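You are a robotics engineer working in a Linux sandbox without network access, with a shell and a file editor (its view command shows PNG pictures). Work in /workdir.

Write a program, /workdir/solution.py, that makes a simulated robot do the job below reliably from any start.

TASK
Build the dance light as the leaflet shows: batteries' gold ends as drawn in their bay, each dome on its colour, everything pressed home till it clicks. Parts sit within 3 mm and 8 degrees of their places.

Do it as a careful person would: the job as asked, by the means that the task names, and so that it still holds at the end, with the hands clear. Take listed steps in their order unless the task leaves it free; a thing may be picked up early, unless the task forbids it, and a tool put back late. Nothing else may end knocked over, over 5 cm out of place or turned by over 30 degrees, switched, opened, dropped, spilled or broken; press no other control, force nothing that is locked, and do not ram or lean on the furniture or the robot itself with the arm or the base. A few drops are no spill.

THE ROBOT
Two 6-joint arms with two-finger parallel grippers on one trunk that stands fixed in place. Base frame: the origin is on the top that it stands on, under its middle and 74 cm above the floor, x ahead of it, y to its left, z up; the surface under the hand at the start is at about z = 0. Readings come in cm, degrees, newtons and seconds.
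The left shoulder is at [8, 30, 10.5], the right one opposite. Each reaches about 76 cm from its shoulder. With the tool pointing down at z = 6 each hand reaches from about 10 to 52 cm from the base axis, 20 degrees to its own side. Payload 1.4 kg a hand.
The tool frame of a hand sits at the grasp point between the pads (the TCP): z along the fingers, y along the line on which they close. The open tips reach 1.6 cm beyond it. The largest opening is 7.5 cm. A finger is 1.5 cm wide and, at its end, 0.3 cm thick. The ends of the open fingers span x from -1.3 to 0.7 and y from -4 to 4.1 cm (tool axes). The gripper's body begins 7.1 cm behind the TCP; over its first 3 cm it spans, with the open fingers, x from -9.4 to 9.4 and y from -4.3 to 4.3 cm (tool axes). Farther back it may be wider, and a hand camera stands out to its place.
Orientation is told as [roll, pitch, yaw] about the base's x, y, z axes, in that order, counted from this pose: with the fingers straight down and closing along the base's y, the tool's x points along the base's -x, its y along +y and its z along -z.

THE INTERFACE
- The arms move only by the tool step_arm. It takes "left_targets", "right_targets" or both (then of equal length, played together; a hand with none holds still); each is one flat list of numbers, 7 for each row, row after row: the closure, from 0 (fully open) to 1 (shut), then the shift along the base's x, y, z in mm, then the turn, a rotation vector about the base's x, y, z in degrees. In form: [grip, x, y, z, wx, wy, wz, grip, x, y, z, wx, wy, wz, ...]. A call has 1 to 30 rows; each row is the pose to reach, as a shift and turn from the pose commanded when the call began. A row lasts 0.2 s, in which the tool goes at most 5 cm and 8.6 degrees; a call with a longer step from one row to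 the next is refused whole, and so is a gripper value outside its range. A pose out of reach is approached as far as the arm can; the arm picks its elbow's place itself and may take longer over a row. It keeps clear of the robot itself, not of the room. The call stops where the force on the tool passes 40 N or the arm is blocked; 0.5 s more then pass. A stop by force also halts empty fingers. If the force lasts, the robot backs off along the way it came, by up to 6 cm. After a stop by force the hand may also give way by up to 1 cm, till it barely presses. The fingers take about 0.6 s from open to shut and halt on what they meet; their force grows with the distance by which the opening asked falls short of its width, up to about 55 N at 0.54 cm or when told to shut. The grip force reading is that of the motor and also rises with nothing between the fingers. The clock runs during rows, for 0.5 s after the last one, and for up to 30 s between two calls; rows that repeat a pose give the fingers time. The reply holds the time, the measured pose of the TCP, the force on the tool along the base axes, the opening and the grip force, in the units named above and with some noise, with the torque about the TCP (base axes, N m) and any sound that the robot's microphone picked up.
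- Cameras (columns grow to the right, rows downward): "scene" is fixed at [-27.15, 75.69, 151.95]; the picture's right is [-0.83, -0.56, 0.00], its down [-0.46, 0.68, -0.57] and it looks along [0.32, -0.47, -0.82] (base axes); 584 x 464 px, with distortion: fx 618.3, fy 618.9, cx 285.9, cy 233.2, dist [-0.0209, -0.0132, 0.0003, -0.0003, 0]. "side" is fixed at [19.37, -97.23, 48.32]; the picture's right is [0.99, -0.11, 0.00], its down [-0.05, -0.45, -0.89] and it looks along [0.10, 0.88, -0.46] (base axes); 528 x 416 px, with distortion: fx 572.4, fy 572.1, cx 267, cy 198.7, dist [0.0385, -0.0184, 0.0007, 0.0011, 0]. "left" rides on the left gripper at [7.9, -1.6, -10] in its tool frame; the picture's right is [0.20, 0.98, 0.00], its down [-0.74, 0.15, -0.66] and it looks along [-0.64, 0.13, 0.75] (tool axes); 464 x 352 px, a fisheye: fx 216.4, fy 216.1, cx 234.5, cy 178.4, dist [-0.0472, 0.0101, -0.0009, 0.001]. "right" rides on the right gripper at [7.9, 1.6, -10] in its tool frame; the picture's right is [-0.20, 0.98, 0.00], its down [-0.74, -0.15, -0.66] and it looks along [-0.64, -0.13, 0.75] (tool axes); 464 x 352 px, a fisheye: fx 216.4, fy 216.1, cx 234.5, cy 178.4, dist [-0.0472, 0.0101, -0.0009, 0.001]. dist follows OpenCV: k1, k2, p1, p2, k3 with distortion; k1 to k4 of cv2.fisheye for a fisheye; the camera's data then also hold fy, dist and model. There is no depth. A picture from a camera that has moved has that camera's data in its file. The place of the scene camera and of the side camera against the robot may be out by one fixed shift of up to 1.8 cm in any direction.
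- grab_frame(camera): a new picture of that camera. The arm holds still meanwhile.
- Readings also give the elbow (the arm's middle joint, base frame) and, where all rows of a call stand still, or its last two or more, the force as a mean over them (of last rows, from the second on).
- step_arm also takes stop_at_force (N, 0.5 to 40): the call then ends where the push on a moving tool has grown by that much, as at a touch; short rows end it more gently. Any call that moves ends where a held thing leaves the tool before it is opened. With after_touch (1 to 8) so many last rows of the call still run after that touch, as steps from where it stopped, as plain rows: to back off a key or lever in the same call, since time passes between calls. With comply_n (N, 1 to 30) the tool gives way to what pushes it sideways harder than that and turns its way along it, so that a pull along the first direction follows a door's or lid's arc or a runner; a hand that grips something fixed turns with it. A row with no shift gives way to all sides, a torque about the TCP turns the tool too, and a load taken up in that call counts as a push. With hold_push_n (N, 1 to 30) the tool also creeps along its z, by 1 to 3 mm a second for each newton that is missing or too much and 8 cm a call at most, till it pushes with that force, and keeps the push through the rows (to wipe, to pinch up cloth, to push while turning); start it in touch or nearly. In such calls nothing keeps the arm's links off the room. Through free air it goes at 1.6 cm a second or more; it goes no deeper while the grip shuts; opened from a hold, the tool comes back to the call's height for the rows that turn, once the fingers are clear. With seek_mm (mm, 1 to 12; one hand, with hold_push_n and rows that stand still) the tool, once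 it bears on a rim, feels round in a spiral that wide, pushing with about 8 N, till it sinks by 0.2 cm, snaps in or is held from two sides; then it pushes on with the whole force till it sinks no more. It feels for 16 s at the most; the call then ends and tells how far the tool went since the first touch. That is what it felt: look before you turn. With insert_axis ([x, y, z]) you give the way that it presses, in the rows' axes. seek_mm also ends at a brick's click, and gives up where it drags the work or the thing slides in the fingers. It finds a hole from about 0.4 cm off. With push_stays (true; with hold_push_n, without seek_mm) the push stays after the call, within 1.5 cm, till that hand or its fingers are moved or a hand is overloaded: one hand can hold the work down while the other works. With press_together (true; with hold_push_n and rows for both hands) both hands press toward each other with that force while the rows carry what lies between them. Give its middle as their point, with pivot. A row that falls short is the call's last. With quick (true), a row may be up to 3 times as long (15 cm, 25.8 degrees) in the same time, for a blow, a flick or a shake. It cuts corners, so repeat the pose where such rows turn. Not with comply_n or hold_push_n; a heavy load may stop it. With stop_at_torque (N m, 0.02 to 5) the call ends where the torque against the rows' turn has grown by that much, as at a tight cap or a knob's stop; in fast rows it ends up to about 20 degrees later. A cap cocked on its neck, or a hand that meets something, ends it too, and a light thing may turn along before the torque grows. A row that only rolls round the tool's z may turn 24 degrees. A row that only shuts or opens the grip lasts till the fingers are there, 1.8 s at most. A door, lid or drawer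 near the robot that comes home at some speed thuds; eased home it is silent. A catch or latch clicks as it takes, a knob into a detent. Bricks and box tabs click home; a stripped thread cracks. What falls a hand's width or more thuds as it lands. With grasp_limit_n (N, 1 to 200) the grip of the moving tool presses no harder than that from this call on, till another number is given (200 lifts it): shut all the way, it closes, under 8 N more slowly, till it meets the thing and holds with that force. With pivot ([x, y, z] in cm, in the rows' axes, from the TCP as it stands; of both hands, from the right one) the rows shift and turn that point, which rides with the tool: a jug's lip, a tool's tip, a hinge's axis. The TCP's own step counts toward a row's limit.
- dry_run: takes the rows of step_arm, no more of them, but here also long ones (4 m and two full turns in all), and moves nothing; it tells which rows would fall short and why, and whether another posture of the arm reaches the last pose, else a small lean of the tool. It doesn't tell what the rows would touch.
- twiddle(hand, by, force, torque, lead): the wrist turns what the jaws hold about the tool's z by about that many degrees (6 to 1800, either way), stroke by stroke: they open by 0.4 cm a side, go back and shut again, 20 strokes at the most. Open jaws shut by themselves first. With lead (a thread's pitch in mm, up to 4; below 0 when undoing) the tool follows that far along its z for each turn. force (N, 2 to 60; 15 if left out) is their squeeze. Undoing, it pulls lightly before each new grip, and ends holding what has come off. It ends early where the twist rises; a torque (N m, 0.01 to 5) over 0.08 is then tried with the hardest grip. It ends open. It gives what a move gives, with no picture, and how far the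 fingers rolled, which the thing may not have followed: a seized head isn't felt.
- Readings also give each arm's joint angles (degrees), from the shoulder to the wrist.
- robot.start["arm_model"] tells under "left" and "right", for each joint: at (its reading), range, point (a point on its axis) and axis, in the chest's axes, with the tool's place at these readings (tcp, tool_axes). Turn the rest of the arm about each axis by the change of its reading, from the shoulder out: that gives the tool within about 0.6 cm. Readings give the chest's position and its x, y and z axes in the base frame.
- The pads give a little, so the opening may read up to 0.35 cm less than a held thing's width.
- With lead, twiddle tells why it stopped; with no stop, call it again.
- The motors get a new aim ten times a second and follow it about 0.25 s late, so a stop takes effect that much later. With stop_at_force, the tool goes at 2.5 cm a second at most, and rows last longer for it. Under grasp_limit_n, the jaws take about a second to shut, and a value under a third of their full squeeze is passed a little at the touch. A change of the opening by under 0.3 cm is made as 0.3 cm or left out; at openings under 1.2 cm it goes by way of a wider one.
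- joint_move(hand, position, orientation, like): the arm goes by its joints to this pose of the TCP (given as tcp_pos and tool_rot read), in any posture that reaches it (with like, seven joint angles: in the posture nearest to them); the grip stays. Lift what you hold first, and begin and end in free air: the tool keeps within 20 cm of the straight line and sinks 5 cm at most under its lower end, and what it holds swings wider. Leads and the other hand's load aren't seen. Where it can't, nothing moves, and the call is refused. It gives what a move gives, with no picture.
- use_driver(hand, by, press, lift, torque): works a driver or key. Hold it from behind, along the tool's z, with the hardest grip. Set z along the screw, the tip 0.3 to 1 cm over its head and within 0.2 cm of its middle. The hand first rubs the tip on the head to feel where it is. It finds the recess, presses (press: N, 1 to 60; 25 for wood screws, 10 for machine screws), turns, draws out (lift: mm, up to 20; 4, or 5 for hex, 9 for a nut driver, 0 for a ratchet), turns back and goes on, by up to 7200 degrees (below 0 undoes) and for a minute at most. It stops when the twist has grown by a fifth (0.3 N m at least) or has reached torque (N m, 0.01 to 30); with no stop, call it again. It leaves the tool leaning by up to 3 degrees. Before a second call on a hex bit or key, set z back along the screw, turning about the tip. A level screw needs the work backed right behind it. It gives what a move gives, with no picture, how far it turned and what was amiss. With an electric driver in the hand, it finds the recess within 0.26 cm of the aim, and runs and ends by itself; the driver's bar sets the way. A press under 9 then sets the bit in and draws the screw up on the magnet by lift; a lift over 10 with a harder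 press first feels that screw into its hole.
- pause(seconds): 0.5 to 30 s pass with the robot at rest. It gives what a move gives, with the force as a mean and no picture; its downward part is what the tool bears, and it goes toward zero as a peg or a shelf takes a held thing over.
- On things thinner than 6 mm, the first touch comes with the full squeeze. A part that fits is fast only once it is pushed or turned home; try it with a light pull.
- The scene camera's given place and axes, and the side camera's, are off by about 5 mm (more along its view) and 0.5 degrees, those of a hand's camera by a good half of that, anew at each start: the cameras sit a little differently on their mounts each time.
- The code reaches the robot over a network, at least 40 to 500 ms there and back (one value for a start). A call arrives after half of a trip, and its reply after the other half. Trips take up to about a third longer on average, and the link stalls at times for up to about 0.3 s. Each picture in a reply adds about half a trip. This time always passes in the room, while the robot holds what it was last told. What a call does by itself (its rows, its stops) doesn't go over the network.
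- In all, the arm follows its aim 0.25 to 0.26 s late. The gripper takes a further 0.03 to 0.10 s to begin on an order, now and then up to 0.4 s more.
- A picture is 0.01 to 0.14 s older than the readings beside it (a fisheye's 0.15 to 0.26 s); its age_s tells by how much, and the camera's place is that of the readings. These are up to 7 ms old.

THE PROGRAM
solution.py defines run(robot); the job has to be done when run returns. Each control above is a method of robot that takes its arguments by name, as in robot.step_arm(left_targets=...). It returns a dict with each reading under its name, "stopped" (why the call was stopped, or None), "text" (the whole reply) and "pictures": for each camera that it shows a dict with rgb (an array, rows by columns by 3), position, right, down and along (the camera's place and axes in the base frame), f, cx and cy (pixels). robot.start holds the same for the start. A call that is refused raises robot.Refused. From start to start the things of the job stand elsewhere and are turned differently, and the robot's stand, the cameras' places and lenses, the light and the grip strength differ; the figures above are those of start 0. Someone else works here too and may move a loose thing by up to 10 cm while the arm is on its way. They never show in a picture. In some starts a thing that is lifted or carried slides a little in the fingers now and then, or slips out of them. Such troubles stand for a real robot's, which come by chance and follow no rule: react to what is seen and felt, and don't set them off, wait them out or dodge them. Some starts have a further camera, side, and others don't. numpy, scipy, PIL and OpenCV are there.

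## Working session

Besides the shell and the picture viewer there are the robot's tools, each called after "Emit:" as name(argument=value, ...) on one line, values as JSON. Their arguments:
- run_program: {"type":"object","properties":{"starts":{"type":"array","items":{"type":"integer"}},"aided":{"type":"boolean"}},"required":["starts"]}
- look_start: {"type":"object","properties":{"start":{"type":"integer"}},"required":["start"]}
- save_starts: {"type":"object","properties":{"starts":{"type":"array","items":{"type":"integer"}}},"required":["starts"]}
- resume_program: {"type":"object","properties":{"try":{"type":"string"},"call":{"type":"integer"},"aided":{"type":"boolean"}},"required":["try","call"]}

Start 0 reads:
time: 0.0
left_tcp_pos: [39.75, 29.49, 12.46]
left_tool_rot: [-0.5, 0.9, 0.1]
left_ft_force: [-1.0, 0.5, 0.3]
left_torque: [-0.04, 0.03, -0.01]
left_gripper_width: 7.5
left_grip_force: 0.0
left_joint angles: [0.5, 25.6, 0.0, 73.5, 81.9, 89.5, 0.6]
left_elbow: [19.4, 29.89, 34.29]
right_tcp_pos: [39.87, -29.6, 12.53]
right_tool_rot: [0.4, 1.6, 0.3]
right_ft_force: [0.0, -0.9, 0.0]
right_torque: [-0.01, 0.03, 0.03]
right_gripper_width: 7.5
right_grip_force: 0.0
right_joint angles: [0.5, 26.6, 0.0, 71.8, 83.2, 89.6, 0.2]
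right_elbow: [19.79, -29.9, 34.11]
chest position: [0.0, -0.0, 10.5]
chest axes: [[1.0, 0.0, 0.0], [0.0, 1.0, 0.0], [0.0, 0.0, 1.0]]
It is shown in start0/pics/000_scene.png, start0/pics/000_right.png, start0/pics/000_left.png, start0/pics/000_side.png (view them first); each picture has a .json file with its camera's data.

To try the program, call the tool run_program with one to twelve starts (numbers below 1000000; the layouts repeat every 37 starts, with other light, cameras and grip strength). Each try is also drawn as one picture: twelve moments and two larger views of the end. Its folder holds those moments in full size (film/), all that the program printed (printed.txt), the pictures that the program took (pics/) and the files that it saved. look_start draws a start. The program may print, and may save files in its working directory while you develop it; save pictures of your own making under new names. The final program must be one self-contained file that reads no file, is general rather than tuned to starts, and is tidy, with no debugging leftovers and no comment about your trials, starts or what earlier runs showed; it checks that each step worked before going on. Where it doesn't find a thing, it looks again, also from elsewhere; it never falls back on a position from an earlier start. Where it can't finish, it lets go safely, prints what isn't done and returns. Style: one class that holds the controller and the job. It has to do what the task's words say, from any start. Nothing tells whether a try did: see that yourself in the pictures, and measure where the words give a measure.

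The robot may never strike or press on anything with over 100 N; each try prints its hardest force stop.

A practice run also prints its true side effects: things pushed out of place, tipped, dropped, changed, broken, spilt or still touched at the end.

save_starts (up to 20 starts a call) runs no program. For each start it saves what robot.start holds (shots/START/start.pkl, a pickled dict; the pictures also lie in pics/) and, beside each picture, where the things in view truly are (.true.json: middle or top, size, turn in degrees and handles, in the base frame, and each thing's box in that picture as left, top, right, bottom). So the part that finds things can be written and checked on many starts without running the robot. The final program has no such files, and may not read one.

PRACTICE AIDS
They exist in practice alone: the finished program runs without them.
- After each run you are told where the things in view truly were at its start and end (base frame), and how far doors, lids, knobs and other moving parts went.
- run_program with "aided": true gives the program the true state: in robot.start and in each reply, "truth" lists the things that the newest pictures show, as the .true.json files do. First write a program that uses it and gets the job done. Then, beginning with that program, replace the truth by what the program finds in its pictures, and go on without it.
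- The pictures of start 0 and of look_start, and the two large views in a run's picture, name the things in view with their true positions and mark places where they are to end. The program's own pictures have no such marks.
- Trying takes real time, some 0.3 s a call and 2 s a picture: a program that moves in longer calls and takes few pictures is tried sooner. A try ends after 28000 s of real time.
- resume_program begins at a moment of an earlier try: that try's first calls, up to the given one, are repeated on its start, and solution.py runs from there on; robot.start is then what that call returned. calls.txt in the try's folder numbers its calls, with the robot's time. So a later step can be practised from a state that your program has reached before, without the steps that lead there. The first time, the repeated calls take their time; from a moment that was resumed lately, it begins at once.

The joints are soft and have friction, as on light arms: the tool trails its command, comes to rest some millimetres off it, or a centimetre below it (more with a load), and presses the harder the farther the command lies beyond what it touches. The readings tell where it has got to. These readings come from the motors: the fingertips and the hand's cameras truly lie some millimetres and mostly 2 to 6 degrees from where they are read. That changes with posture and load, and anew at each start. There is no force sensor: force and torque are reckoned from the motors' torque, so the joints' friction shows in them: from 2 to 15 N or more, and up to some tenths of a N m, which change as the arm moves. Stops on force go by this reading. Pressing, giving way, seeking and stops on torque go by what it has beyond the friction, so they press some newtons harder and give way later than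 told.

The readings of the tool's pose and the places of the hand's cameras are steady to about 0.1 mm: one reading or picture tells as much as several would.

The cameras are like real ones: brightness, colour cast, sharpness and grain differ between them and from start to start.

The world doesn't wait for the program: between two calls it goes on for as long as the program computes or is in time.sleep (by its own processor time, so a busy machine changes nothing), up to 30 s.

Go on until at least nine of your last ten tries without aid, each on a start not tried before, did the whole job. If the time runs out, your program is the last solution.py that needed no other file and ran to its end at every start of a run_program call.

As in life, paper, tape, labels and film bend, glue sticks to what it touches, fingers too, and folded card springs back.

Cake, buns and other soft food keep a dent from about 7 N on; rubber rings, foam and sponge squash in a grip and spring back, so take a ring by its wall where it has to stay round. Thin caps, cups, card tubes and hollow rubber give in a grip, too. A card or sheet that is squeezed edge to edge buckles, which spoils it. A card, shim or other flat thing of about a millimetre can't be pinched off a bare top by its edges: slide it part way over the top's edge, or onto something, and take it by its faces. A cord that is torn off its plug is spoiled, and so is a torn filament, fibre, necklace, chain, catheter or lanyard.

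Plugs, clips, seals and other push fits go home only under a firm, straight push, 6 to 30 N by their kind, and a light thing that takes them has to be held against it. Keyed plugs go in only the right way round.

```bash
cd /workdir; ls -laR . | head -50; cat start0/pics/*.json; nproc; free -g; python3 -c "import cv2, numpy, scipy; print(cv2.__version__, numpy.__version__, scipy.__version__)"
```

```text
.:
total 16
drwxr-xr-x  4 agent agent 4096 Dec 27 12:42 .
drwxr-xr-x 22 root  root  4096 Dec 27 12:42 ..
drwxr-xr-x  2 agent agent 4096 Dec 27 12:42 pics
drwxr-xr-x  3 agent agent 4096 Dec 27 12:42 start0

./pics:
total 8
drwxr-xr-x 2 agent agent 4096 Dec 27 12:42 .
drwxr-xr-x 4 agent agent 4096 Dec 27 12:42 ..

./start0:
total 12
drwxr-xr-x 3 agent agent 4096 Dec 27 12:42 .
drwxr-xr-x 4 agent agent 4096 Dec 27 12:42 ..
drwxr-xr-x 2 agent agent 4096 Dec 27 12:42 pics

./start0/pics:
total 1232
drwxr-xr-x 2 agent agent   4096 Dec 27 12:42 .
drwxr-xr-x 3 agent agent   4096 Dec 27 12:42 ..
-rw-r--r-- 1 agent agent    270 Jan  1  1970 000_left.json
-rw-r--r-- 1 agent agent 251486 Jan  1  1970 000_left.png
-rw-r--r-- 1 agent agent    271 Jan  1  1970 000_right.json
-rw-r--r-- 1 agent agent 247453 Jan  1  1970 000_right.png
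-rw-r--r-- 1 agent agent    276 Jan  1  1970 000_scene.json
-rw-r--r-- 1 agent agent 389705 Jan  1  1970 000_scene.png
-rw-r--r-- 1 agent agent    270 Jan  1  1970 000_side.json
-rw-r--r-- 1 agent agent 339744 Jan  1  1970 000_side.png
{"position": [32.06, 27.94, 22.6], "right": [-0.2044, 0.9789, -0.0053], "down": [0.7485, 0.1598, 0.6437], "along": [0.6309, 0.1276, -0.7652], "f": 216.4, "cx": 234.5, "cy": 178.4, "fy": 216.1, "dist": [-0.0472, 0.0101, -0.0009, 0.001], "model": "fisheye", "age_s": 0.23}{"position": [32.32, -28.04, 22.7], "right": [0.1984, 0.9801, 0.0018], "down": [0.7573, -0.1545, 0.6345], "along": [0.6222, -0.1245, -0.773], "f": 216.4, "cx": 234.5, "cy": 178.4, "fy": 216.1, "dist": [-0.0472, 0.0101, -0.0009, 0.001], "model": "fisheye", "age_s": 0.174}{"position": [-27.15, 75.69, 151.95], "right": [-0.8301, -0.5576, 0.0], "down": [-0.46, 0.6848, -0.5653], "along": [0.3152, -0.4692, -0.8249], "f": 618.3, "cx": 285.9, "cy": 233.2, "fy": 618.9, "dist": [-0.0209, -0.0132, 0.0003, -0.0003, 0], "model": "radial", "age_s": 0.039}{"position": [19.37, -97.23, 48.32], "right": [0.9936, -0.1128, 0.0], "down": [-0.0515, -0.4531, -0.89], "along": [0.1004, 0.8843, -0.456], "f": 572.4, "cx": 267.0, "cy": 198.7, "fy": 572.1, "dist": [0.0385, -0.0184, 0.0007, 0.0011, 0], "model": "radial", "age_s": 0.03}2
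               total        used        free      shared  buff/cache   available
Mem:               3           0           3           0           0           3
Swap:              0           0           0
4.12.0 2.3.5 1.16.1
```

View /workdir/start0/pics/000_scene.png

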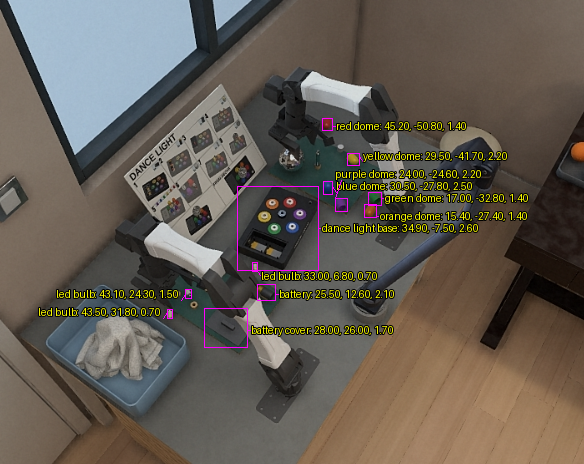

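View /workdir/start0/pics/000_right.png

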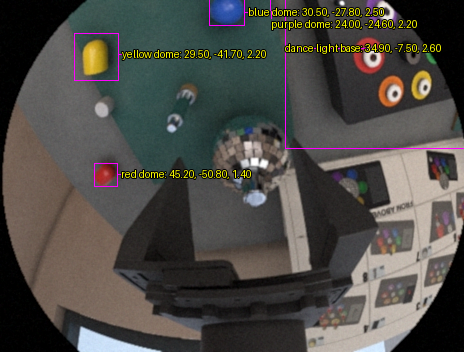

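View /workdir/start0/pics/000_left.png

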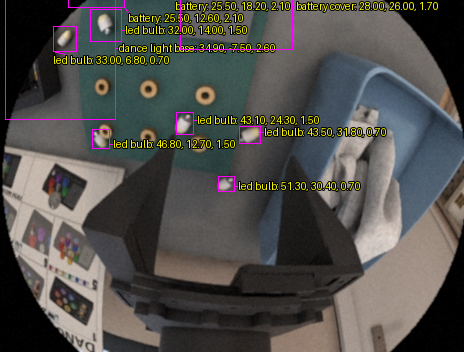

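View /workdir/start0/pics/000_side.png

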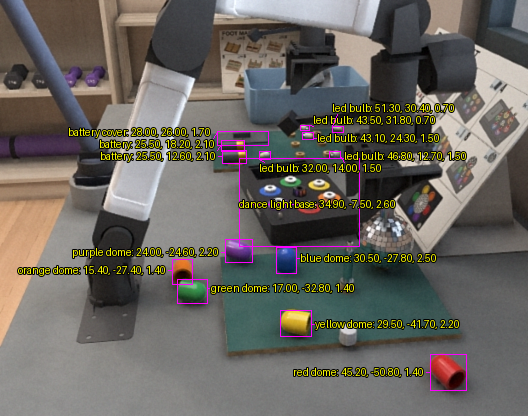

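Emit:
save_starts(starts=[0,1,2,3,4,5,6,7,8,9,10,11,12,13,14,15,16,17,18,19])

```text
shots/0: start.pkl, pics/000_scene.true.json, pics/000_right.true.json, pics/000_left.true.json, pics/000_side.true.json
shots/1: start.pkl, pics/000_scene.true.json, pics/000_right.true.json, pics/000_left.true.json, pics/000_side.true.json
shots/2: start.pkl, pics/000_scene.true.json, pics/000_right.true.json, pics/000_left.true.json, pics/000_side.true.json
shots/3: start.pkl, pics/000_scene.true.json, pics/000_right.true.json, pics/000_left.true.json, pics/000_side.true.json
shots/4: start.pkl, pics/000_scene.true.json, pics/000_right.true.json, pics/000_left.true.json, pics/000_side.true.json
shots/5: start.pkl, pics/000_scene.true.json, pics/000_right.true.json, pics/000_left.true.json, pics/000_side.true.json
shots/6: start.pkl, pics/000_scene.true.json, pics/000_right.true.json, pics/000_left.true.json, pics/000_side.true.json
shots/7: start.pkl, pics/000_scene.true.json, pics/000_right.true.json, pics/000_left.true.json, pics/000_side.true.json
shots/8: start.pkl, pics/000_scene.true.json, pics/000_right.true.json, pics/000_left.true.json, pics/000_side.true.json
shots/9: start.pkl, pics/000_scene.true.json, pics/000_right.true.json, pics/000_left.true.json, pics/000_side.true.json
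shots/10: start.pkl, pics/000_scene.true.json, pics/000_right.true.json, pics/000_left.true.json, pics/000_side.true.json
shots/11: start.pkl, pics/000_scene.true.json, pics/000_right.true.json, pics/000_left.true.json, pics/000_side.true.json
shots/12: start.pkl, pics/000_scene.true.json, pics/000_right.true.json, pics/000_left.true.json, pics/000_side.true.json
shots/13: start.pkl, pics/000_scene.true.json, pics/000_right.true.json, pics/000_left.true.json, pics/000_side.true.json
shots/14: start.pkl, pics/000_scene.true.json, pics/000_right.true.json, pics/000_left.true.json, pics/000_side.true.json
shots/15: start.pkl, pics/000_scene.true.json, pics/000_right.true.json, pics/000_left.true.json, pics/000_side.true.json
shots/16: start.pkl, pics/000_scene.true.json, pics/000_right.true.json, pics/000_left.true.json, pics/000_side.true.json
shots/17: start.pkl, pics/000_scene.true.json, pics/000_right.true.json, pics/000_left.true.json, pics/000_side.true.json
shots/18: start.pkl, pics/000_scene.true.json, pics/000_right.true.json, pics/000_left.true.json, pics/000_side.true.json
shots/19: start.pkl, pics/000_scene.true.json, pics/000_right.true.json, pics/000_left.true.json, pics/000_side.true.json
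```

Emit:
save_starts(starts=[20,21,22,23,24,25,26,27,28,29,30,31,32,33,34,35,36])

```text
shots/20: start.pkl, pics/000_scene.true.json, pics/000_right.true.json, pics/000_left.true.json, pics/000_side.true.json
shots/21: start.pkl, pics/000_scene.true.json, pics/000_right.true.json, pics/000_left.true.json, pics/000_side.true.json
shots/22: start.pkl, pics/000_scene.true.json, pics/000_right.true.json, pics/000_left.true.json, pics/000_side.true.json
shots/23: start.pkl, pics/000_scene.true.json, pics/000_right.true.json, pics/000_left.true.json, pics/000_side.true.json
shots/24: start.pkl, pics/000_scene.true.json, pics/000_right.true.json, pics/000_left.true.json, pics/000_side.true.json
shots/25: start.pkl, pics/000_scene.true.json, pics/000_right.true.json, pics/000_left.true.json, pics/000_side.true.json
shots/26: start.pkl, pics/000_scene.true.json, pics/000_right.true.json, pics/000_left.true.json, pics/000_side.true.json
shots/27: start.pkl, pics/000_scene.true.json, pics/000_right.true.json, pics/000_left.true.json, pics/000_side.true.json
shots/28: start.pkl, pics/000_scene.true.json, pics/000_right.true.json, pics/000_left.true.json, pics/000_side.true.json
shots/29: start.pkl, pics/000_scene.true.json, pics/000_right.true.json, pics/000_left.true.json, pics/000_side.true.json
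shots/30: start.pkl, pics/000_scene.true.json, pics/000_right.true.json, pics/000_left.true.json, pics/000_side.true.json
shots/31: start.pkl, pics/000_scene.true.json, pics/000_right.true.json, pics/000_left.true.json, pics/000_side.true.json
shots/32: start.pkl, pics/000_scene.true.json, pics/000_right.true.json, pics/000_left.true.json, pics/000_side.true.json
shots/33: start.pkl, pics/000_scene.true.json, pics/000_right.true.json, pics/000_left.true.json, pics/000_side.true.json
shots/34: start.pkl, pics/000_scene.true.json, pics/000_right.true.json, pics/000_left.true.json, pics/000_side.true.json
shots/35: start.pkl, pics/000_scene.true.json, pics/000_right.true.json, pics/000_left.true.json, pics/000_side.true.json
shots/36: start.pkl, pics/000_scene.true.json, pics/000_right.true.json, pics/000_left.true.json, pics/000_side.true.json
```

```bash
cd /workdir; ls shots/0/pics; for f in shots/0/pics/*.true.json; do echo $f; cat $f; echo; done; python3 -c "
import pickle
s=pickle.load(open('shots/0/start.pkl','rb'))
for k,v in s.items():
    if k!='pictures': print(k,':',v)
for c,p in s['pictures'].items():
    print(c,{k:(v if k!='rgb' else v.shape) for k,v in p.items()})
"
```

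```text
000_left.json
000_left.png
000_left.true.json
000_right.json
000_right.png
000_right.true.json
000_scene.json
000_scene.png
000_scene.true.json
000_side.json
000_side.png
000_side.true.json
shots/0/pics/000_left.true.json
{"time_s": 0.0, "things": [{"name": "dance light base", "centre": [34.9, -7.5, 2.6], "size": [24.0, 15.0, 5.2], "yaw": -81.0, "tilt": 0, "foot_top_z": [0.0, 5.2], "box": [5, -35, 115, 119]}, {"name": "battery", "centre": [25.5, 18.2, 2.1], "size": [2.6, 5.0, 2.6], "yaw": -90.0, "tilt": 8, "foot_top_z": [0.6, 3.6], "box": [114, -50, 171, -4]}, {"name": "battery", "centre": [25.5, 12.6, 2.1], "size": [2.6, 5.0, 2.6], "yaw": -90.0, "tilt": 8, "foot_top_z": [0.6, 3.6], "box": [68, -38, 124, 7]}, {"name": "battery cover", "centre": [28.0, 26.0, 1.7], "size": [6.4, 11.4, 1.8], "yaw": -90.0, "tilt": 0, "foot_top_z": [0.8, 2.6], "box": [180, -55, 292, 49]}, {"name": "led bulb", "centre": [43.5, 31.8, 0.7], "size": [1.4, 1.4, 2.5], "yaw": 43.0, "tilt": 90, "foot_top_z": [-0.3, 1.7], "box": [239, 126, 260, 143]}, {"name": "led bulb", "centre": [33.0, 6.8, 0.7], "size": [1.4, 1.4, 2.5], "yaw": 37.0, "tilt": 90, "foot_top_z": [-0.2, 1.7], "box": [53, 26, 76, 51]}, {"name": "led bulb", "centre": [43.1, 24.3, 1.5], "size": [1.4, 1.4, 2.5], "yaw": -114.0, "tilt": 90, "foot_top_z": [0.7, 2.3], "box": [176, 112, 193, 134]}, {"name": "led bulb", "centre": [46.8, 12.7, 1.5], "size": [1.4, 1.4, 2.5], "yaw": 122.0, "tilt": 90, "foot_top_z": [0.7, 2.3], "box": [92, 129, 109, 148]}, {"name": "led bulb", "centre": [51.3, 30.4, 0.7], "size": [1.4, 1.4, 2.5], "yaw": 56.0, "tilt": 90, "foot_top_z": [-0.2, 1.6], "box": [218, 176, 234, 191]}, {"name": "led bulb", "centre": [32.0, 14.0, 1.5], "size": [1.4, 1.4, 2.5], "yaw": 119.0, "tilt": 90, "foot_top_z": [0.7, 2.3], "box":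 [90, 9, 121, 41]}, {"name": "red dome", "centre": [45.2, -50.8, 1.4], "size": [2.8, 2.8, 3.4], "yaw": -161.0, "tilt": 90, "foot_top_z": [-0.4, 3.1]}, {"name": "orange dome", "centre": [15.4, -27.4, 1.4], "size": [2.8, 2.8, 3.4], "yaw": -179.0, "tilt": 90, "foot_top_z": [-0.1, 3.0]}, {"name": "yellow dome", "centre": [29.5, -41.7, 2.2], "size": [2.8, 2.8, 3.4], "yaw": 66.0, "tilt": 90, "foot_top_z": [0.5, 3.9]}, {"name": "green dome", "centre": [17.0, -32.8, 1.4], "size": [2.8, 2.8, 3.4], "yaw": 65.0, "tilt": 90, "foot_top_z": [-0.1, 3.0]}, {"name": "blue dome", "centre": [30.5, -27.8, 2.5], "size": [2.8, 2.8, 3.4], "yaw": -90.0, "tilt": 0, "foot_top_z": [0.8, 4.3]}, {"name": "purple dome", "centre": [24.0, -24.6, 2.2], "size": [2.8, 2.8, 3.4], "yaw": -129.0, "tilt": 90, "foot_top_z": [0.5, 3.9]}]}
shots/0/pics/000_right.true.json
{"time_s": 0.0, "things": [{"name": "dance light base", "centre": [34.9, -7.5, 2.6], "size": [24.0, 15.0, 5.2], "yaw": -81.0, "tilt": 0, "foot_top_z": [0.0, 5.2], "box": [285, -53, 468, 148]}, {"name": "battery", "centre": [25.5, 18.2, 2.1], "size": [2.6, 5.0, 2.6], "yaw": -90.0, "tilt": 8, "foot_top_z": [0.6, 3.6]}, {"name": "battery", "centre": [25.5, 12.6, 2.1], "size": [2.6, 5.0, 2.6], "yaw": -90.0, "tilt": 8, "foot_top_z": [0.6, 3.6]}, {"name": "battery cover", "centre": [28.0, 26.0, 1.7], "size": [6.4, 11.4, 1.8], "yaw": -90.0, "tilt": 0, "foot_top_z": [0.8, 2.6]}, {"name": "led bulb", "centre": [43.5, 31.8, 0.7], "size": [1.4, 1.4, 2.5], "yaw": 43.0, "tilt": 90, "foot_top_z": [-0.3, 1.7]}, {"name": "led bulb", "centre": [33.0, 6.8, 0.7], "size": [1.4, 1.4, 2.5], "yaw": 37.0, "tilt": 90, "foot_top_z": [-0.2, 1.7]}, {"name": "led bulb", "centre": [43.1, 24.3, 1.5], "size": [1.4, 1.4, 2.5], "yaw": -114.0, "tilt": 90, "foot_top_z": [0.7, 2.3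]}, {"name": "led bulb", "centre": [46.8, 12.7, 1.5], "size": [1.4, 1.4, 2.5], "yaw": 122.0, "tilt": 90, "foot_top_z": [0.7, 2.3]}, {"name": "led bulb", "centre": [51.3, 30.4, 0.7], "size": [1.4, 1.4, 2.5], "yaw": 56.0, "tilt": 90, "foot_top_z": [-0.2, 1.6]}, {"name": "led bulb", "centre": [32.0, 14.0, 1.5], "size": [1.4, 1.4, 2.5], "yaw": 119.0, "tilt": 90, "foot_top_z": [0.7, 2.3]}, {"name": "red dome", "centre": [45.2, -50.8, 1.4], "size": [2.8, 2.8, 3.4], "yaw": -161.0, "tilt": 90, "foot_top_z": [-0.4, 3.1], "box": [94, 163, 117, 186]}, {"name": "orange dome", "centre": [15.4, -27.4, 1.4], "size": [2.8, 2.8, 3.4], "yaw": -179.0, "tilt": 90, "foot_top_z": [-0.1, 3.0]}, {"name": "yellow dome", "centre": [29.5, -41.7, 2.2], "size": [2.8, 2.8, 3.4], "yaw": 66.0, "tilt": 90, "foot_top_z": [0.5, 3.9], "box": [74, 33, 118, 80]}, {"name": "green dome", "centre": [17.0, -32.8, 1.4], "size": [2.8, 2.8, 3.4], "yaw": 65.0, "tilt": 90, "foot_top_z": [-0.1, 3.0]}, {"name": "blue dome", "centre": [30.5, -27.8, 2.5], "size": [2.8, 2.8, 3.4], "yaw": -90.0, "tilt": 0, "foot_top_z": [0.8, 4.3], "box": [209, -5, 244, 25]}, {"name": "purple dome", "centre": [24.0, -24.6, 2.2], "size": [2.8, 2.8, 3.4], "yaw": -129.0, "tilt": 90, "foot_top_z": [0.5, 3.9], "box": [225, -56, 267, -39]}]}
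shots/0/pics/000_scene.true.json
{"time_s": 0.0, "things": [{"name": "dance light base", "centre": [34.9, -7.5, 2.6], "size": [24.0, 15.0, 5.2], "yaw": -81.0, "tilt": 0, "foot_top_z": [0.0, 5.2], "box": [237, 186, 318, 270]}, {"name": "battery", "centre": [25.5, 18.2, 2.1], "size": [2.6, 5.0, 2.6], "yaw": -90.0, "tilt": 8, "foot_top_z": [0.6, 3.6]}, {"name": "battery", "centre": [25.5, 12.6, 2.1], "size": [2.6, 5.0, 2.6], "yaw": -90.0, "tilt": 8, "foot_top_z": [0.6, 3.6], "box": [257, 284, 275, 300]}, {"name": "battery cover", "centre": [28.0, 26.0, 1.7], "size": [6.4, 11.4, 1.8], "yaw": -90.0, "tilt": 0, "foot_top_z": [0.8, 2.6], "box": [204, 308, 247, 347]}, {"name": "led bulb", "centre": [43.5, 31.8, 0.7], "size": [1.4, 1.4, 2.5], "yaw": 43.0, "tilt": 90, "foot_top_z": [-0.3, 1.7], "box": [167, 309, 172, 318]}, {"name": "led bulb", "centre": [33.0, 6.8, 0.7], "size": [1.4, 1.4, 2.5], "yaw": 37.0, "tilt": 90, "foot_top_z": [-0.2, 1.7], "box": [252, 262, 257, 271]}, {"name": "led bulb", "centre": [43.1, 24.3, 1.5], "size": [1.4, 1.4, 2.5], "yaw": -114.0, "tilt": 90, "foot_top_z": [0.7, 2.3], "box": [185, 289, 191, 298]}, {"name": "led bulb", "centre": [46.8, 12.7, 1.5], "size": [1.4, 1.4, 2.5], "yaw": 122.0, "tilt": 90, "foot_top_z": [0.7, 2.3]}, {"name": "led bulb", "centre": [51.3, 30.4, 0.7], "size": [1.4, 1.4, 2.5], "yaw": 56.0, "tilt": 90, "foot_top_z": [-0.2, 1.6]}, {"name": "led bulb", "centre": [32.0, 14.0, 1.5], "size": [1.4, 1.4, 2.5], "yaw": 119.0, "tilt": 90, "foot_top_z": [0.7, 2.3]}, {"name": "red dome", "centre": [45.2, -50.8, 1.4], "size": [2.8, 2.8, 3.4], "yaw": -161.0, "tilt": 90, "foot_top_z": [-0.4, 3.1], "box": [322, 118, 332, 130]}, {"name": "orange dome", "centre": [15.4, -27.4, 1.4], "size": [2.8, 2.8, 3.4], "yaw": -179.0, "tilt": 90, "foot_top_z":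 [-0.1, 3.0], "box": [364, 204, 376, 217]}, {"name": "yellow dome", "centre": [29.5, -41.7, 2.2], "size": [2.8, 2.8, 3.4], "yaw": 66.0, "tilt": 90, "foot_top_z": [0.5, 3.9], "box": [347, 153, 359, 165]}, {"name": "green dome", "centre": [17.0, -32.8, 1.4], "size": [2.8, 2.8, 3.4], "yaw": 65.0, "tilt": 90, "foot_top_z": [-0.1, 3.0], "box": [368, 192, 381, 205]}, {"name": "blue dome", "centre": [30.5, -27.8, 2.5], "size": [2.8, 2.8, 3.4], "yaw": -90.0, "tilt": 0, "foot_top_z": [0.8, 4.3], "box": [323, 181, 332, 194]}, {"name": "purple dome", "centre": [24.0, -24.6, 2.2], "size": [2.8, 2.8, 3.4], "yaw": -129.0, "tilt": 90, "foot_top_z": [0.5, 3.9], "box": [335, 198, 347, 211]}]}
shots/0/pics/000_side.true.json
{"time_s": 0.0, "things": [{"name": "dance light base", "centre": [34.9, -7.5, 2.6], "size": [24.0, 15.0, 5.2], "yaw": -81.0, "tilt": 0, "foot_top_z": [0.0, 5.2], "box": [239, 158, 359, 246]}, {"name": "battery", "centre": [25.5, 18.2, 2.1], "size": [2.6, 5.0, 2.6], "yaw": -90.0, "tilt": 8, "foot_top_z": [0.6, 3.6], "box": [221, 140, 244, 151]}, {"name": "battery", "centre": [25.5, 12.6, 2.1], "size": [2.6, 5.0, 2.6], "yaw": -90.0, "tilt": 8, "foot_top_z": [0.6, 3.6], "box": [222, 150, 246, 163]}, {"name": "battery cover", "centre": [28.0, 26.0, 1.7], "size": [6.4, 11.4, 1.8], "yaw": -90.0, "tilt": 0, "foot_top_z": [0.8, 2.6], "box": [217, 131, 268, 145]}, {"name": "led bulb", "centre": [43.5, 31.8, 0.7], "size": [1.4, 1.4, 2.5], "yaw": 43.0, "tilt": 90, "foot_top_z": [-0.3, 1.7], "box": [300, 125, 309, 130]}, {"name": "led bulb", "centre": [33.0, 6.8, 0.7], "size": [1.4, 1.4, 2.5], "yaw": 37.0, "tilt": 90, "foot_top_z": [-0.2, 1.7]}, {"name": "led bulb", "centre": [43.1, 24.3, 1.5], "size": [1.4, 1.4, 2.5], "yaw": -114.0, "tilt": 90, "foot_top_z": [0.7, 2.3], "box":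 [302, 132, 313, 139]}, {"name": "led bulb", "centre": [46.8, 12.7, 1.5], "size": [1.4, 1.4, 2.5], "yaw": 122.0, "tilt": 90, "foot_top_z": [0.7, 2.3], "box": [329, 151, 340, 158]}, {"name": "led bulb", "centre": [51.3, 30.4, 0.7], "size": [1.4, 1.4, 2.5], "yaw": 56.0, "tilt": 90, "foot_top_z": [-0.2, 1.6], "box": [332, 126, 343, 132]}, {"name": "led bulb", "centre": [32.0, 14.0, 1.5], "size": [1.4, 1.4, 2.5], "yaw": 119.0, "tilt": 90, "foot_top_z": [0.7, 2.3], "box": [259, 151, 270, 159]}, {"name": "red dome", "centre": [45.2, -50.8, 1.4], "size": [2.8, 2.8, 3.4], "yaw": -161.0, "tilt": 90, "foot_top_z": [-0.4, 3.1], "box": [430, 354, 466, 390]}, {"name": "orange dome", "centre": [15.4, -27.4, 1.4], "size": [2.8, 2.8, 3.4], "yaw": -179.0, "tilt": 90, "foot_top_z": [-0.1, 3.0], "box": [172, 259, 192, 284]}, {"name": "yellow dome", "centre": [29.5, -41.7, 2.2], "size": [2.8, 2.8, 3.4], "yaw": 66.0, "tilt": 90, "foot_top_z": [0.5, 3.9], "box": [280, 310, 311, 336]}, {"name": "green dome", "centre": [17.0, -32.8, 1.4], "size": [2.8, 2.8, 3.4], "yaw": 65.0, "tilt": 90, "foot_top_z": [-0.1, 3.0], "box": [177, 279, 207, 303]}, {"name": "blue dome", "centre": [30.5, -27.8, 2.5], "size": [2.8, 2.8, 3.4], "yaw": -90.0, "tilt": 0, "foot_top_z": [0.8, 4.3], "box": [276, 247, 296, 273]}, {"name": "purple dome", "centre": [24.0, -24.6, 2.2], "size": [2.8, 2.8, 3.4], "yaw": -129.0, "tilt": 90, "foot_top_z": [0.5, 3.9], "box": [225, 239, 252, 262]}]}
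stopped : None
text : time: 0.0
left_tcp_pos: [39.75, 29.49, 12.46]
left_tool_rot: [-0.5, 0.9, 0.1]
left_ft_force: [-1.0, 0.5, 0.3]
left_torque: [-0.04, 0.03, -0.01]
left_gripper_width: 7.5
left_grip_force: 0.0
left_joint angles: [0.5, 25.6, 0.0, 73.5, 81.9, 89.5, 0.6]
left_elbow: [19.4, 29.89, 34.29]
right_tcp_pos: [39.87, -29.6, 12.53]
right_tool_rot: [0.4, 1.6, 0.3]
right_ft_force: [0.0, -0.9, 0.0]
right_torque: [-0.01, 0.03, 0.03]
right_gripper_width: 7.5
right_grip_force: 0.0
right_joint angles: [0.5, 26.6, 0.0, 71.8, 83.2, 89.6, 0.2]
right_elbow: [19.79, -29.9, 34.11]
chest position: [0.0, -0.0, 10.5]
chest axes: [[1.0, 0.0, 0.0], [0.0, 1.0, 0.0], [0.0, 0.0, 1.0]]
time : 0.0
left_tcp_pos : [39.75, 29.49, 12.46]
left_tool_rot : [-0.5, 0.9, 0.1]
left_ft_force : [-1.0, 0.5, 0.3]
left_torque : [-0.04, 0.03, -0.01]
left_gripper_width : 7.5
left_grip_force : 0.0
left_joint angles : [0.5, 25.6, 0.0, 73.5, 81.9, 89.5, 0.6]
left_elbow : [19.4, 29.89, 34.29]
right_tcp_pos : [39.87, -29.6, 12.53]
right_tool_rot : [0.4, 1.6, 0.3]
right_ft_force : [0.0, -0.9, 0.0]
right_torque : [-0.01, 0.03, 0.03]
right_gripper_width : 7.5
right_grip_force : 0.0
right_joint angles : [0.5, 26.6, 0.0, 71.8, 83.2, 89.6, 0.2]
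right_elbow : [19.79, -29.9, 34.11]
chest position : [0.0, -0.0, 10.5]
chest axes : [[1.0, 0.0, 0.0], [0.0, 1.0, 0.0], [0.0, 0.0, 1.0]]
arm_model : {'left': {'at': [0.51, 25.57, 0.0, 73.48, 81.86, 89.45, 0.61], 'range': [[-148.0, 173.0], [-88.0, 118.0], [0.0, 0.0], [2.0, 175.0], [-88.0, 88.0], [2.0, 178.0], [-118.0, 118.0]], 'point': [[6.0, 30.0, -4.09], [8.0, 29.98, 0.0], [8.0, 29.98, 0.0], [19.39, 29.88, 23.82], [44.53, 29.66, 25.89], [48.36, 29.63, 18.43], [44.36, 29.63, 14.96]], 'axis': [[0.0, 0.0, -1.0], [0.0088, 1.0, 0.0], [0.0, 0.0, 0.0], [0.0088, 1.0, 0.0], [0.0088, 1.0, 0.0], [0.9998, -0.0088, -0.0158], [0.0159, 0.0094, 0.9998]], 'slides': [False, False, False, False, False, False, False], 'tcp': [39.75, 29.5, 1.94], 'tool_axes': [[-0.9999, -0.0017, 0.0159], [-0.0019, 1.0, -0.0094], [-0.0159, -0.0094, -0.9998]]}, 'right': {'at': [0.47, 26.64, 0.0, 71.78, 83.19, 89.59, 0.18], 'range': [[-148.0, 173.0], [-88.0, 118.0], [0.0, 0.0], [2.0, 175.0], [-88.0, 88.0], [2.0, 178.0], [-118.0, 118.0]], 'point': [[6.0, -30.0, -4.09], [8.0, -29.98, 0.0], [8.0, -29.98, 0.0], [19.84, -29.88, 23.6], [44.95, -29.68, 25.95], [48.69, -29.65, 18.44], [44.64, -29.66, 15.03]], 'axis': [[0.0, 0.0, 1.0], [-0.0082, 1.0, 0.0], [0.0, 0.0, 0.0], [-0.0082, 1.0, 0.0], [-0.0082, 1.0, 0.0], [-0.9996, -0.0082, 0.028], [-0.0281, 0.007, -0.9996]], 'slides': [False, False, False, False, False, False, False], 'tcp': [39.88, -29.59, 2.05], 'tool_axes': [[-0.9996, -0.005, 0.028], [-0.0048, 1.0, 0.0071], [-0.0281, 0.007, -0.9996]]}}
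scene {'position': array([-27.15,  75.69, 151.95]), 'right': array([-0.8301, -0.5576,  0.    ]), 'down': array([-0.46  ,  0.6848, -0.5653]), 'along': array([ 0.3152, -0.4692, -0.8249]), 'f': 618.3, 'cx': 285.9, 'cy': 233.2, 'fy': 618.9, 'dist': array([-0.0209, -0.0132,  0.0003, -0.0003,  0.    ]), 'model': 'radial', 'age_s': 0.039, 'rgb': (464, 584, 3)}
right {'position': array([ 32.32, -28.04,  22.7 ]), 'right': array([0.1984, 0.9801, 0.0018]), 'down': array([ 0.7573, -0.1545,  0.6345]), 'along': array([ 0.6222, -0.1245, -0.773 ]), 'f': 216.4, 'cx': 234.5, 'cy': 178.4, 'fy': 216.1, 'dist': array([-0.0472,  0.0101, -0.0009,  0.001 ]), 'model': 'fisheye', 'age_s': 0.174, 'rgb': (352, 464, 3)}
left {'position': array([32.06, 27.94, 22.6 ]), 'right': array([-0.2044,  0.9789, -0.0053]), 'down': array([0.7485, 0.1598, 0.6437]), 'along': array([ 0.6309,  0.1276, -0.7652]), 'f': 216.4, 'cx': 234.5, 'cy': 178.4, 'fy': 216.1, 'dist': array([-0.0472,  0.0101, -0.0009,  0.001 ]), 'model': 'fisheye', 'age_s': 0.23, 'rgb': (352, 464, 3)}
side {'position': array([ 19.37, -97.23,  48.32]), 'right': array([ 0.9936, -0.1128,  0.    ]), 'down': array([-0.0515, -0.4531, -0.89  ]), 'along': array([ 0.1004,  0.8843, -0.456 ]), 'f': 572.4, 'cx': 267.0, 'cy': 198.7, 'fy': 572.1, 'dist': array([ 0.0385, -0.0184,  0.0007,  0.0011,  0.    ]), 'model': 'radial', 'age_s': 0.03, 'rgb': (416, 528, 3)}
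```

```bash
cd /workdir; mkdir -p v; cat > vz.py <<'EOF'
import cv2, numpy as np, pickle, json, sys
def load(s): return pickle.load(open(f'/workdir/shots/{s}/start.pkl','rb'))
def save(name,rgb): cv2.imwrite(f'/workdir/v/{name}.png',cv2.cvtColor(np.ascontiguousarray(rgb),cv2.COLOR_RGB2BGR))
def up(im,k): return cv2.resize(im,None,fx=k,fy=k,interpolation=cv2.INTER_CUBIC)
def grid(ims,n):
    h=max(i.shape[0] for i in ims); w=max(i.shape[1] for i in ims)
    rows=(len(ims)+n-1)//n
    G=np.zeros((rows*h,n*w,3),np.uint8)
    for k,i in enumerate(ims): G[(k//n)*h:(k//n)*h+i.shape[0],(k%n)*w:(k%n)*w+i.shape[1]]=i
    return G
EOF
python3 -c "
from vz import *
s=load(0)
save('a',up(s['pictures']['scene']['rgb'][70:360,110:410],4))
save('b',up(s['pictures']['side']['rgb'][60:416,150:528],3))
"
python3 -c "
import json
for s in range(37):
    T={}
    t=json.load(open(f'shots/{s}/pics/000_scene.true.json'))['things']
    import pickle
    P=pickle.load(open(f'shots/{s}/start.pkl','rb'))
    print(s,list(P['pictures']),P['pictures']['scene']['position'],P['left_tcp_pos'],P['right_tcp_pos'])
    print('   ',[(x['name'].replace('dance light ','').replace(' dome','D').replace('led ','').replace('battery','bat'),*x['centre'],x['yaw'],x['tilt']) for x in t if 'base' in x['name'] or 'batt' in x['name']], len(t))
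"
```

```text
0 ['scene', 'right', 'left', 'side'] [-27.15  75.69 151.95] [39.75, 29.49, 12.46] [39.87, -29.6, 12.53]
    [('base', 34.9, -7.5, 2.6, -81.0, 0), ('bat', 25.5, 18.2, 2.1, -90.0, 8), ('bat', 25.5, 12.6, 2.1, -90.0, 8), ('bat cover', 28.0, 26.0, 1.7, -90.0, 0)] 16
1 ['scene', 'right', 'left', 'side'] [ -7.12 -78.56 105.02] [39.58, 29.56, 11.22] [39.65, -29.52, 11.9]
    [('base', 27.4, 4.1, 2.6, 89.0, 0), ('bat', 25.5, 28.2, 2.1, -90.0, 8), ('bat', 25.5, 22.6, 2.1, -90.0, 8), ('bat cover', 28.0, 36.0, 1.7, -90.0, 0)] 16
2 ['scene', 'right', 'left', 'side'] [45.3  57.94 85.06] [39.7, 29.48, 11.81] [39.42, -29.54, 12.45]
    [('base', 33.5, 3.7, 2.6, 11.0, 0), ('bat', 25.5, 28.2, 2.1, -90.0, 8), ('bat', 22.8, 23.0, 2.1, -177.0, 11), ('bat cover', 28.0, 36.0, 1.7, -90.0, 0)] 16
3 ['scene', 'right', 'left', 'side'] [ -5.37 -81.47  92.46] [39.67, 29.55, 11.35] [39.62, -29.54, 12.02]
    [('base', 34.6, 15.4, 2.6, -170.0, 0), ('bat', 25.5, 38.2, 2.1, -90.0, 8), ('bat', 25.5, 32.6, 2.1, -90.0, 8), ('bat cover', 28.0, 46.0, 1.7, -90.0, 0)] 16
4 ['scene', 'right', 'left', 'side'] [-28.99 -72.95 113.62] [39.79, 29.48, 10.78] [39.65, -29.53, 11.91]
    [('base', 22.8, -8.0, 2.6, 50.0, 0), ('bat', 22.2, 17.5, 2.1, 108.0, 11), ('bat', 25.5, 12.6, 2.1, -90.0, 8), ('bat cover', 27.3, 29.4, 1.7, -113.0, 0)] 16
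5 ['scene', 'right', 'left', 'side'] [-15.69 -69.98  69.61] [39.78, 29.59, 11.36] [39.75, -29.58, 11.94]
    [('base', 24.3, -5.2, 2.6, 149.0, 0), ('bat', 26.2, 33.6, 1.3, 105.0, 0), ('bat', 25.5, 12.6, 2.1, -90.0, 8), ('bat cover', 28.0, 26.0, 1.7, -90.0, 0)] 16
6 ['scene', 'right', 'left', 'side'] [-12.96  64.3  116.24] [39.6, 29.58, 11.88] [39.59, -29.47, 12.56]
    [('base', 28.8, 8.8, 2.6, -91.0, 0), ('bat', 20.5, 33.2, 2.1, -90.0, 8), ('bat', 20.5, 27.6, 2.1, -90.0, 8), ('bat cover', 23.0, 41.0, 1.7, -90.0, 0)] 16
7 ['scene', 'right', 'left', 'side'] [ 44.46 -64.24  81.6 ] [39.76, 29.46, 10.85] [39.69, -29.53, 11.93]
    [('base', 34.0, 7.4, 2.6, -11.0, 0), ('bat', 25.5, 28.2, 2.1, -90.0, 8), ('bat', 25.5, 22.6, 2.1, -90.0, 8), ('bat cover', 28.0, 36.0, 1.7, -90.0, 0)] 16
8 ['scene', 'right', 'left', 'side'] [ -3.39  80.59 116.98] [39.71, 29.52, 11.3] [39.71, -29.54, 11.91]
    [('base', 24.7, 3.7, 2.6, -73.0, 0), ('bat', 25.5, 28.2, 2.1, -90.0, 8), ('bat', 25.5, 22.6, 2.1, -90.0, 8), ('bat cover', 26.5, 39.1, 1.7, -156.0, 0)] 16
9 ['scene', 'right', 'left', 'side'] [-31.53 -77.97 102.02] [39.29, 29.54, 11.39] [39.73, -29.58, 11.89]
    [('base', 31.0, 7.9, 2.6, 126.0, 0), ('bat', 25.5, 33.2, 2.1, -90.0, 8), ('bat', 25.5, 27.6, 2.1, -90.0, 8), ('bat cover', 28.0, 41.0, 1.7, -90.0, 0)] 16
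10 ['scene', 'right', 'left', 'side'] [ 28.48 -64.23  95.2 ] [39.66, 29.48, 11.28] [39.71, -29.51, 11.93]
    [('base', 24.4, -8.2, 2.6, 174.0, 0), ('bat', 25.5, 18.2, 2.1, -90.0, 8), ('bat', 25.5, 12.6, 2.1, -90.0, 8), ('bat cover', 28.0, 26.0, 1.7, -90.0, 0)] 16
11 ['scene', 'right', 'left', 'side'] [-27.73  61.65  68.52] [39.7, 29.49, 11.33] [39.68, -29.59, 12.02]
    [('base', 28.8, 8.8, 2.6, -156.0, 0), ('bat', 20.5, 33.2, 2.1, -90.0, 8), ('bat', 20.5, 27.6, 2.1, -90.0, 8), ('bat cover', 21.7, 43.3, 1.7, -103.0, 0)] 16
12 ['scene', 'right', 'left', 'side'] [ 0.92 52.91 83.11] [39.63, 29.51, 11.15] [39.96, -29.55, 11.9]
    [('base', 25.9, 2.4, 2.6, -100.0, 0), ('bat', 25.5, 28.2, 2.1, -90.0, 8), ('bat', 28.1, 22.8, 2.1, -3.0, 0), ('bat cover', 28.0, 36.0, 1.7, -90.0, 0)] 16
13 ['scene', 'right', 'left', 'side'] [-15.26 -83.8   98.04] [39.44, 29.51, 11.31] [39.91, -29.51, 11.89]
    [('base', 22.0, 0.6, 2.6, 10.0, 0), ('bat', 25.5, 28.2, 2.1, -90.0, 8), ('bat', 25.5, 22.6, 2.1, -90.0, 8), ('bat cover', 26.8, 38.2, 1.7, -162.0, 0)] 16
14 ['scene', 'right', 'left', 'side'] [-30.82 -66.26 104.23] [39.85, 29.54, 11.48] [39.71, -29.56, 11.88]
    [('base', 33.5, -8.6, 2.6, -9.0, 0), ('bat', 25.5, 18.2, 2.1, -90.0, 8), ('bat', 25.5, 12.6, 2.1, -90.0, 8), ('bat cover', 28.0, 26.0, 1.7, -90.0, 0)] 16
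15 ['scene', 'right', 'left', 'side'] [ 26.9  -59.71  90.42] [39.31, 29.54, 11.3] [39.9, -29.51, 11.86]
    [('base', 36.6, -7.4, 2.6, 113.0, 0), ('bat', 25.5, 18.2, 2.1, -90.0, 8), ('bat', 25.5, 12.6, 2.1, -90.0, 8), ('bat cover', 26.6, 28.2, 1.7, -53.0, 0)] 16
16 ['scene', 'right', 'left', 'side'] [  3.17 -53.22  89.93] [39.52, 29.53, 11.24] [39.66, -29.54, 11.88]
    [('base', 29.8, 1.9, 2.6, -13.0, 0), ('bat', 25.5, 28.2, 2.1, -90.0, 8), ('bat', 25.5, 22.6, 2.1, -90.0, 8), ('bat cover', 28.0, 36.0, 1.7, -90.0, 0)] 16
17 ['scene', 'right', 'left', 'side'] [-18.6   67.08 116.88] [39.57, 29.54, 12.43] [39.91, -29.56, 12.71]
    [('base', 33.0, 2.0, 2.6, 141.0, 0), ('bat', 20.5, 28.2, 2.1, -90.0, 8), ('bat', 20.5, 22.6, 2.1, -90.0, 8), ('bat cover', 23.0, 36.0, 1.7, -90.0, 0)] 16
18 ['scene', 'right', 'left', 'side'] [ 54.52  91.56 104.25] [39.54, 29.5, 10.68] [39.74, -29.56, 11.97]
    [('base', 35.3, 12.1, 2.6, 16.0, 0), ('bat', 25.5, 33.2, 2.1, -90.0, 8), ('bat', 25.5, 27.6, 2.1, -90.0, 8), ('bat cover', 28.0, 41.0, 1.7, -90.0, 0)] 16
19 ['scene', 'right', 'left', 'side'] [-35.41 -88.18 142.33] [39.79, 29.5, 10.6] [39.51, -29.51, 12.53]
    [('base', 28.8, 2.5, 2.6, -49.0, 0), ('bat', 20.5, 28.2, 2.1, -90.0, 8), ('bat', 16.8, 23.0, 2.1, 67.0, 11), ('bat cover', 23.0, 36.0, 1.7, -90.0, 0)] 16
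20 ['scene', 'right', 'left', 'side'] [-36.33 -76.87  86.78] [39.61, 29.52, 11.75] [39.35, -29.6, 12.44]
    [('base', 31.4, 6.7, 2.6, 163.0, 0), ('bat', 25.5, 28.2, 2.1, -90.0, 9), ('bat', 23.3, 22.4, 2.1, 89.0, 17), ('bat cover', 28.0, 36.0, 1.7, -90.0, 0)] 16
21 ['scene', 'right', 'left', 'side'] [  3.32  97.22 104.43] [39.77, 29.53, 10.69] [39.69, -29.58, 11.93]
    [('base', 20.2, -1.2, 2.6, -175.0, 0), ('bat', 20.5, 23.2, 2.1, -90.0, 8), ('bat', 20.5, 17.6, 2.1, -90.0, 8), ('bat cover', 23.1, 35.3, 1.7, -76.0, 0)] 16
22 ['scene', 'right', 'left', 'side'] [-20.61 -90.09  85.13] [39.63, 29.51, 11.23] [39.7, -29.52, 11.91]
    [('base', 25.5, 1.9, 2.6, 161.0, 0), ('bat', 25.5, 28.2, 2.1, -90.0, 8), ('bat', 25.5, 22.6, 2.1, -90.0, 8), ('bat cover', 28.0, 36.0, 1.7, -90.0, 0)] 16
23 ['scene', 'right', 'left', 'side'] [-16.35 -72.84  67.74] [39.88, 29.53, 11.72] [39.65, -29.54, 11.92]
    [('base', 24.0, -9.7, 2.6, 171.0, 0), ('bat', 26.0, 16.0, 2.1, -89.0, 8), ('bat', 26.7, 34.1, 1.3, -140.0, 0), ('bat cover', 28.3, 23.9, 1.7, -89.0, 0)] 16
24 ['scene', 'right', 'left', 'side'] [ -9.48 -38.69  81.46] [39.68, 29.51, 11.25] [39.68, -29.47, 11.93]
    [('base', 27.4, 16.6, 2.6, 16.0, 0), ('bat', 25.5, 38.2, 2.1, -90.0, 8), ('bat', 25.5, 32.6, 2.1, -90.0, 8), ('bat cover', 28.2, 47.5, 1.7, 47.0, 0)] 16
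25 ['scene', 'right', 'left', 'side'] [-16.02 -68.19  68.81] [39.83, 29.5, 11.22] [39.79, -29.5, 11.89]
    [('base', 28.7, -7.6, 2.6, 78.0, 0), ('bat', 25.5, 18.2, 2.1, -90.0, 8), ('bat', 25.5, 12.6, 2.1, -90.0, 8), ('bat cover', 28.0, 26.0, 1.7, -90.0, 0)] 16
26 ['scene', 'right', 'left', 'side'] [-48.76  91.01  82.66] [39.83, 29.49, 10.37] [39.65, -29.48, 11.91]
    [('base', 19.9, 9.3, 2.6, -177.0, 0), ('bat', 20.5, 33.2, 2.1, -90.0, 8), ('bat', 20.5, 27.6, 2.1, -90.0, 8), ('bat cover', 22.1, 46.5, 1.5, -92.0, 11)] 16
27 ['scene', 'right', 'left', 'side'] [-20.5  -49.66  68.29] [39.59, 29.53, 11.71] [39.77, -29.5, 11.92]
    [('base', 20.5, 9.2, 2.6, 168.0, 0), ('bat', 20.5, 33.2, 2.1, -90.0, 8), ('bat', 22.0, 48.9, 1.3, -18.0, 0), ('bat cover', 23.0, 41.0, 1.7, -90.0, 0)] 16
28 ['scene', 'right', 'left', 'side'] [ 24.2   -5.58 104.22] [39.71, 29.44, 11.29] [39.88, -29.53, 11.91]
    [('base', 33.8, 7.1, 2.6, -88.0, 0), ('bat', 20.5, 33.2, 2.1, -90.0, 8), ('bat', 21.1, 48.3, 1.3, -118.0, 0), ('bat cover', 23.0, 41.0, 1.7, -90.0, 0)] 16
29 ['scene', 'right', 'left', 'side'] [-10.21  78.55 114.11] [39.76, 29.55, 11.17] [39.88, -29.52, 11.91]
    [('base', 26.8, 1.4, 2.6, -83.0, 0), ('bat', 25.5, 28.2, 2.1, -90.0, 8), ('bat', 25.5, 22.6, 2.1, -90.0, 8), ('bat cover', 28.0, 36.0, 1.7, -90.0, 0)] 16
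30 ['scene', 'right', 'left', 'side'] [ 47.95 -87.54 108.02] [39.65, 29.48, 11.31] [39.75, -29.49, 11.91]
    [('base', 31.5, 8.1, 2.6, 0.0, 0), ('bat', 25.5, 38.2, 2.1, -90.0, 8), ('bat', 25.5, 32.6, 2.1, -90.0, 8), ('bat cover', 28.0, 46.0, 1.7, -90.0, 0)] 16
31 ['scene', 'right', 'left', 'side'] [ -3.06 -82.55 106.86] [39.66, 29.49, 11.3] [39.81, -29.54, 11.93]
    [('base', 24.2, 3.5, 2.6, -137.0, 0), ('bat', 25.5, 28.2, 2.1, -90.0, 8), ('bat', 25.5, 22.6, 2.1, -90.0, 8), ('bat cover', 28.0, 36.0, 1.7, -90.0, 0)] 16
32 ['scene', 'right', 'left', 'side'] [-55.79 -96.19 120.45] [39.71, 29.47, 11.26] [39.69, -29.55, 11.9]
    [('base', 35.2, 3.7, 2.6, 150.0, 0), ('bat', 28.3, 26.4, 2.1, -42.0, 11), ('bat', 26.4, 45.2, 1.3, -148.0, 0), ('bat cover', 28.0, 36.0, 1.7, -90.0, 0)] 16
33 ['scene', 'right', 'left', 'side'] [58.35 65.44 88.86] [39.63, 29.5, 11.14] [39.9, -29.55, 11.87]
    [('base', 26.8, 15.0, 2.6, -90.0, 0), ('bat', 25.5, 38.2, 2.1, -90.0, 8), ('bat', 25.5, 32.6, 2.1, -90.0, 8), ('bat cover', 28.0, 46.0, 1.7, -90.0, 0)] 16
34 ['scene', 'right', 'left', 'side'] [-40.44 -62.53  91.33] [39.19, 29.53, 11.37] [39.69, -29.53, 11.91]
    [('base', 23.8, 12.6, 2.6, -71.0, 0), ('bat', 25.5, 38.2, 2.1, -90.0, 8), ('bat', 25.5, 32.6, 2.1, -90.0, 8), ('bat cover', 28.0, 46.0, 1.7, -90.0, 0)] 16
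35 ['scene', 'right', 'left', 'side'] [-55.83 -81.65 129.73] [39.75, 29.54, 11.61] [39.65, -29.52, 11.9]
    [('base', 31.9, 13.4, 2.6, 17.0, 0), ('bat', 25.5, 38.2, 2.1, -90.0, 8), ('bat', 25.5, 32.6, 2.1, -90.0, 8), ('bat cover', 28.0, 46.0, 1.7, -90.0, 0)] 16
36 ['scene', 'right', 'left', 'side'] [ -5.05 -79.49 112.06] [39.73, 29.55, 10.63] [40.01, -29.54, 13.25]
    [('base', 21.9, 4.3, 2.6, 29.0, 0), ('bat', 25.5, 28.2, 2.1, -90.0, 8), ('bat', 25.5, 22.6, 2.1, -90.0, 8), ('bat cover', 28.0, 36.0, 1.7, -90.0, 0)] 16
```

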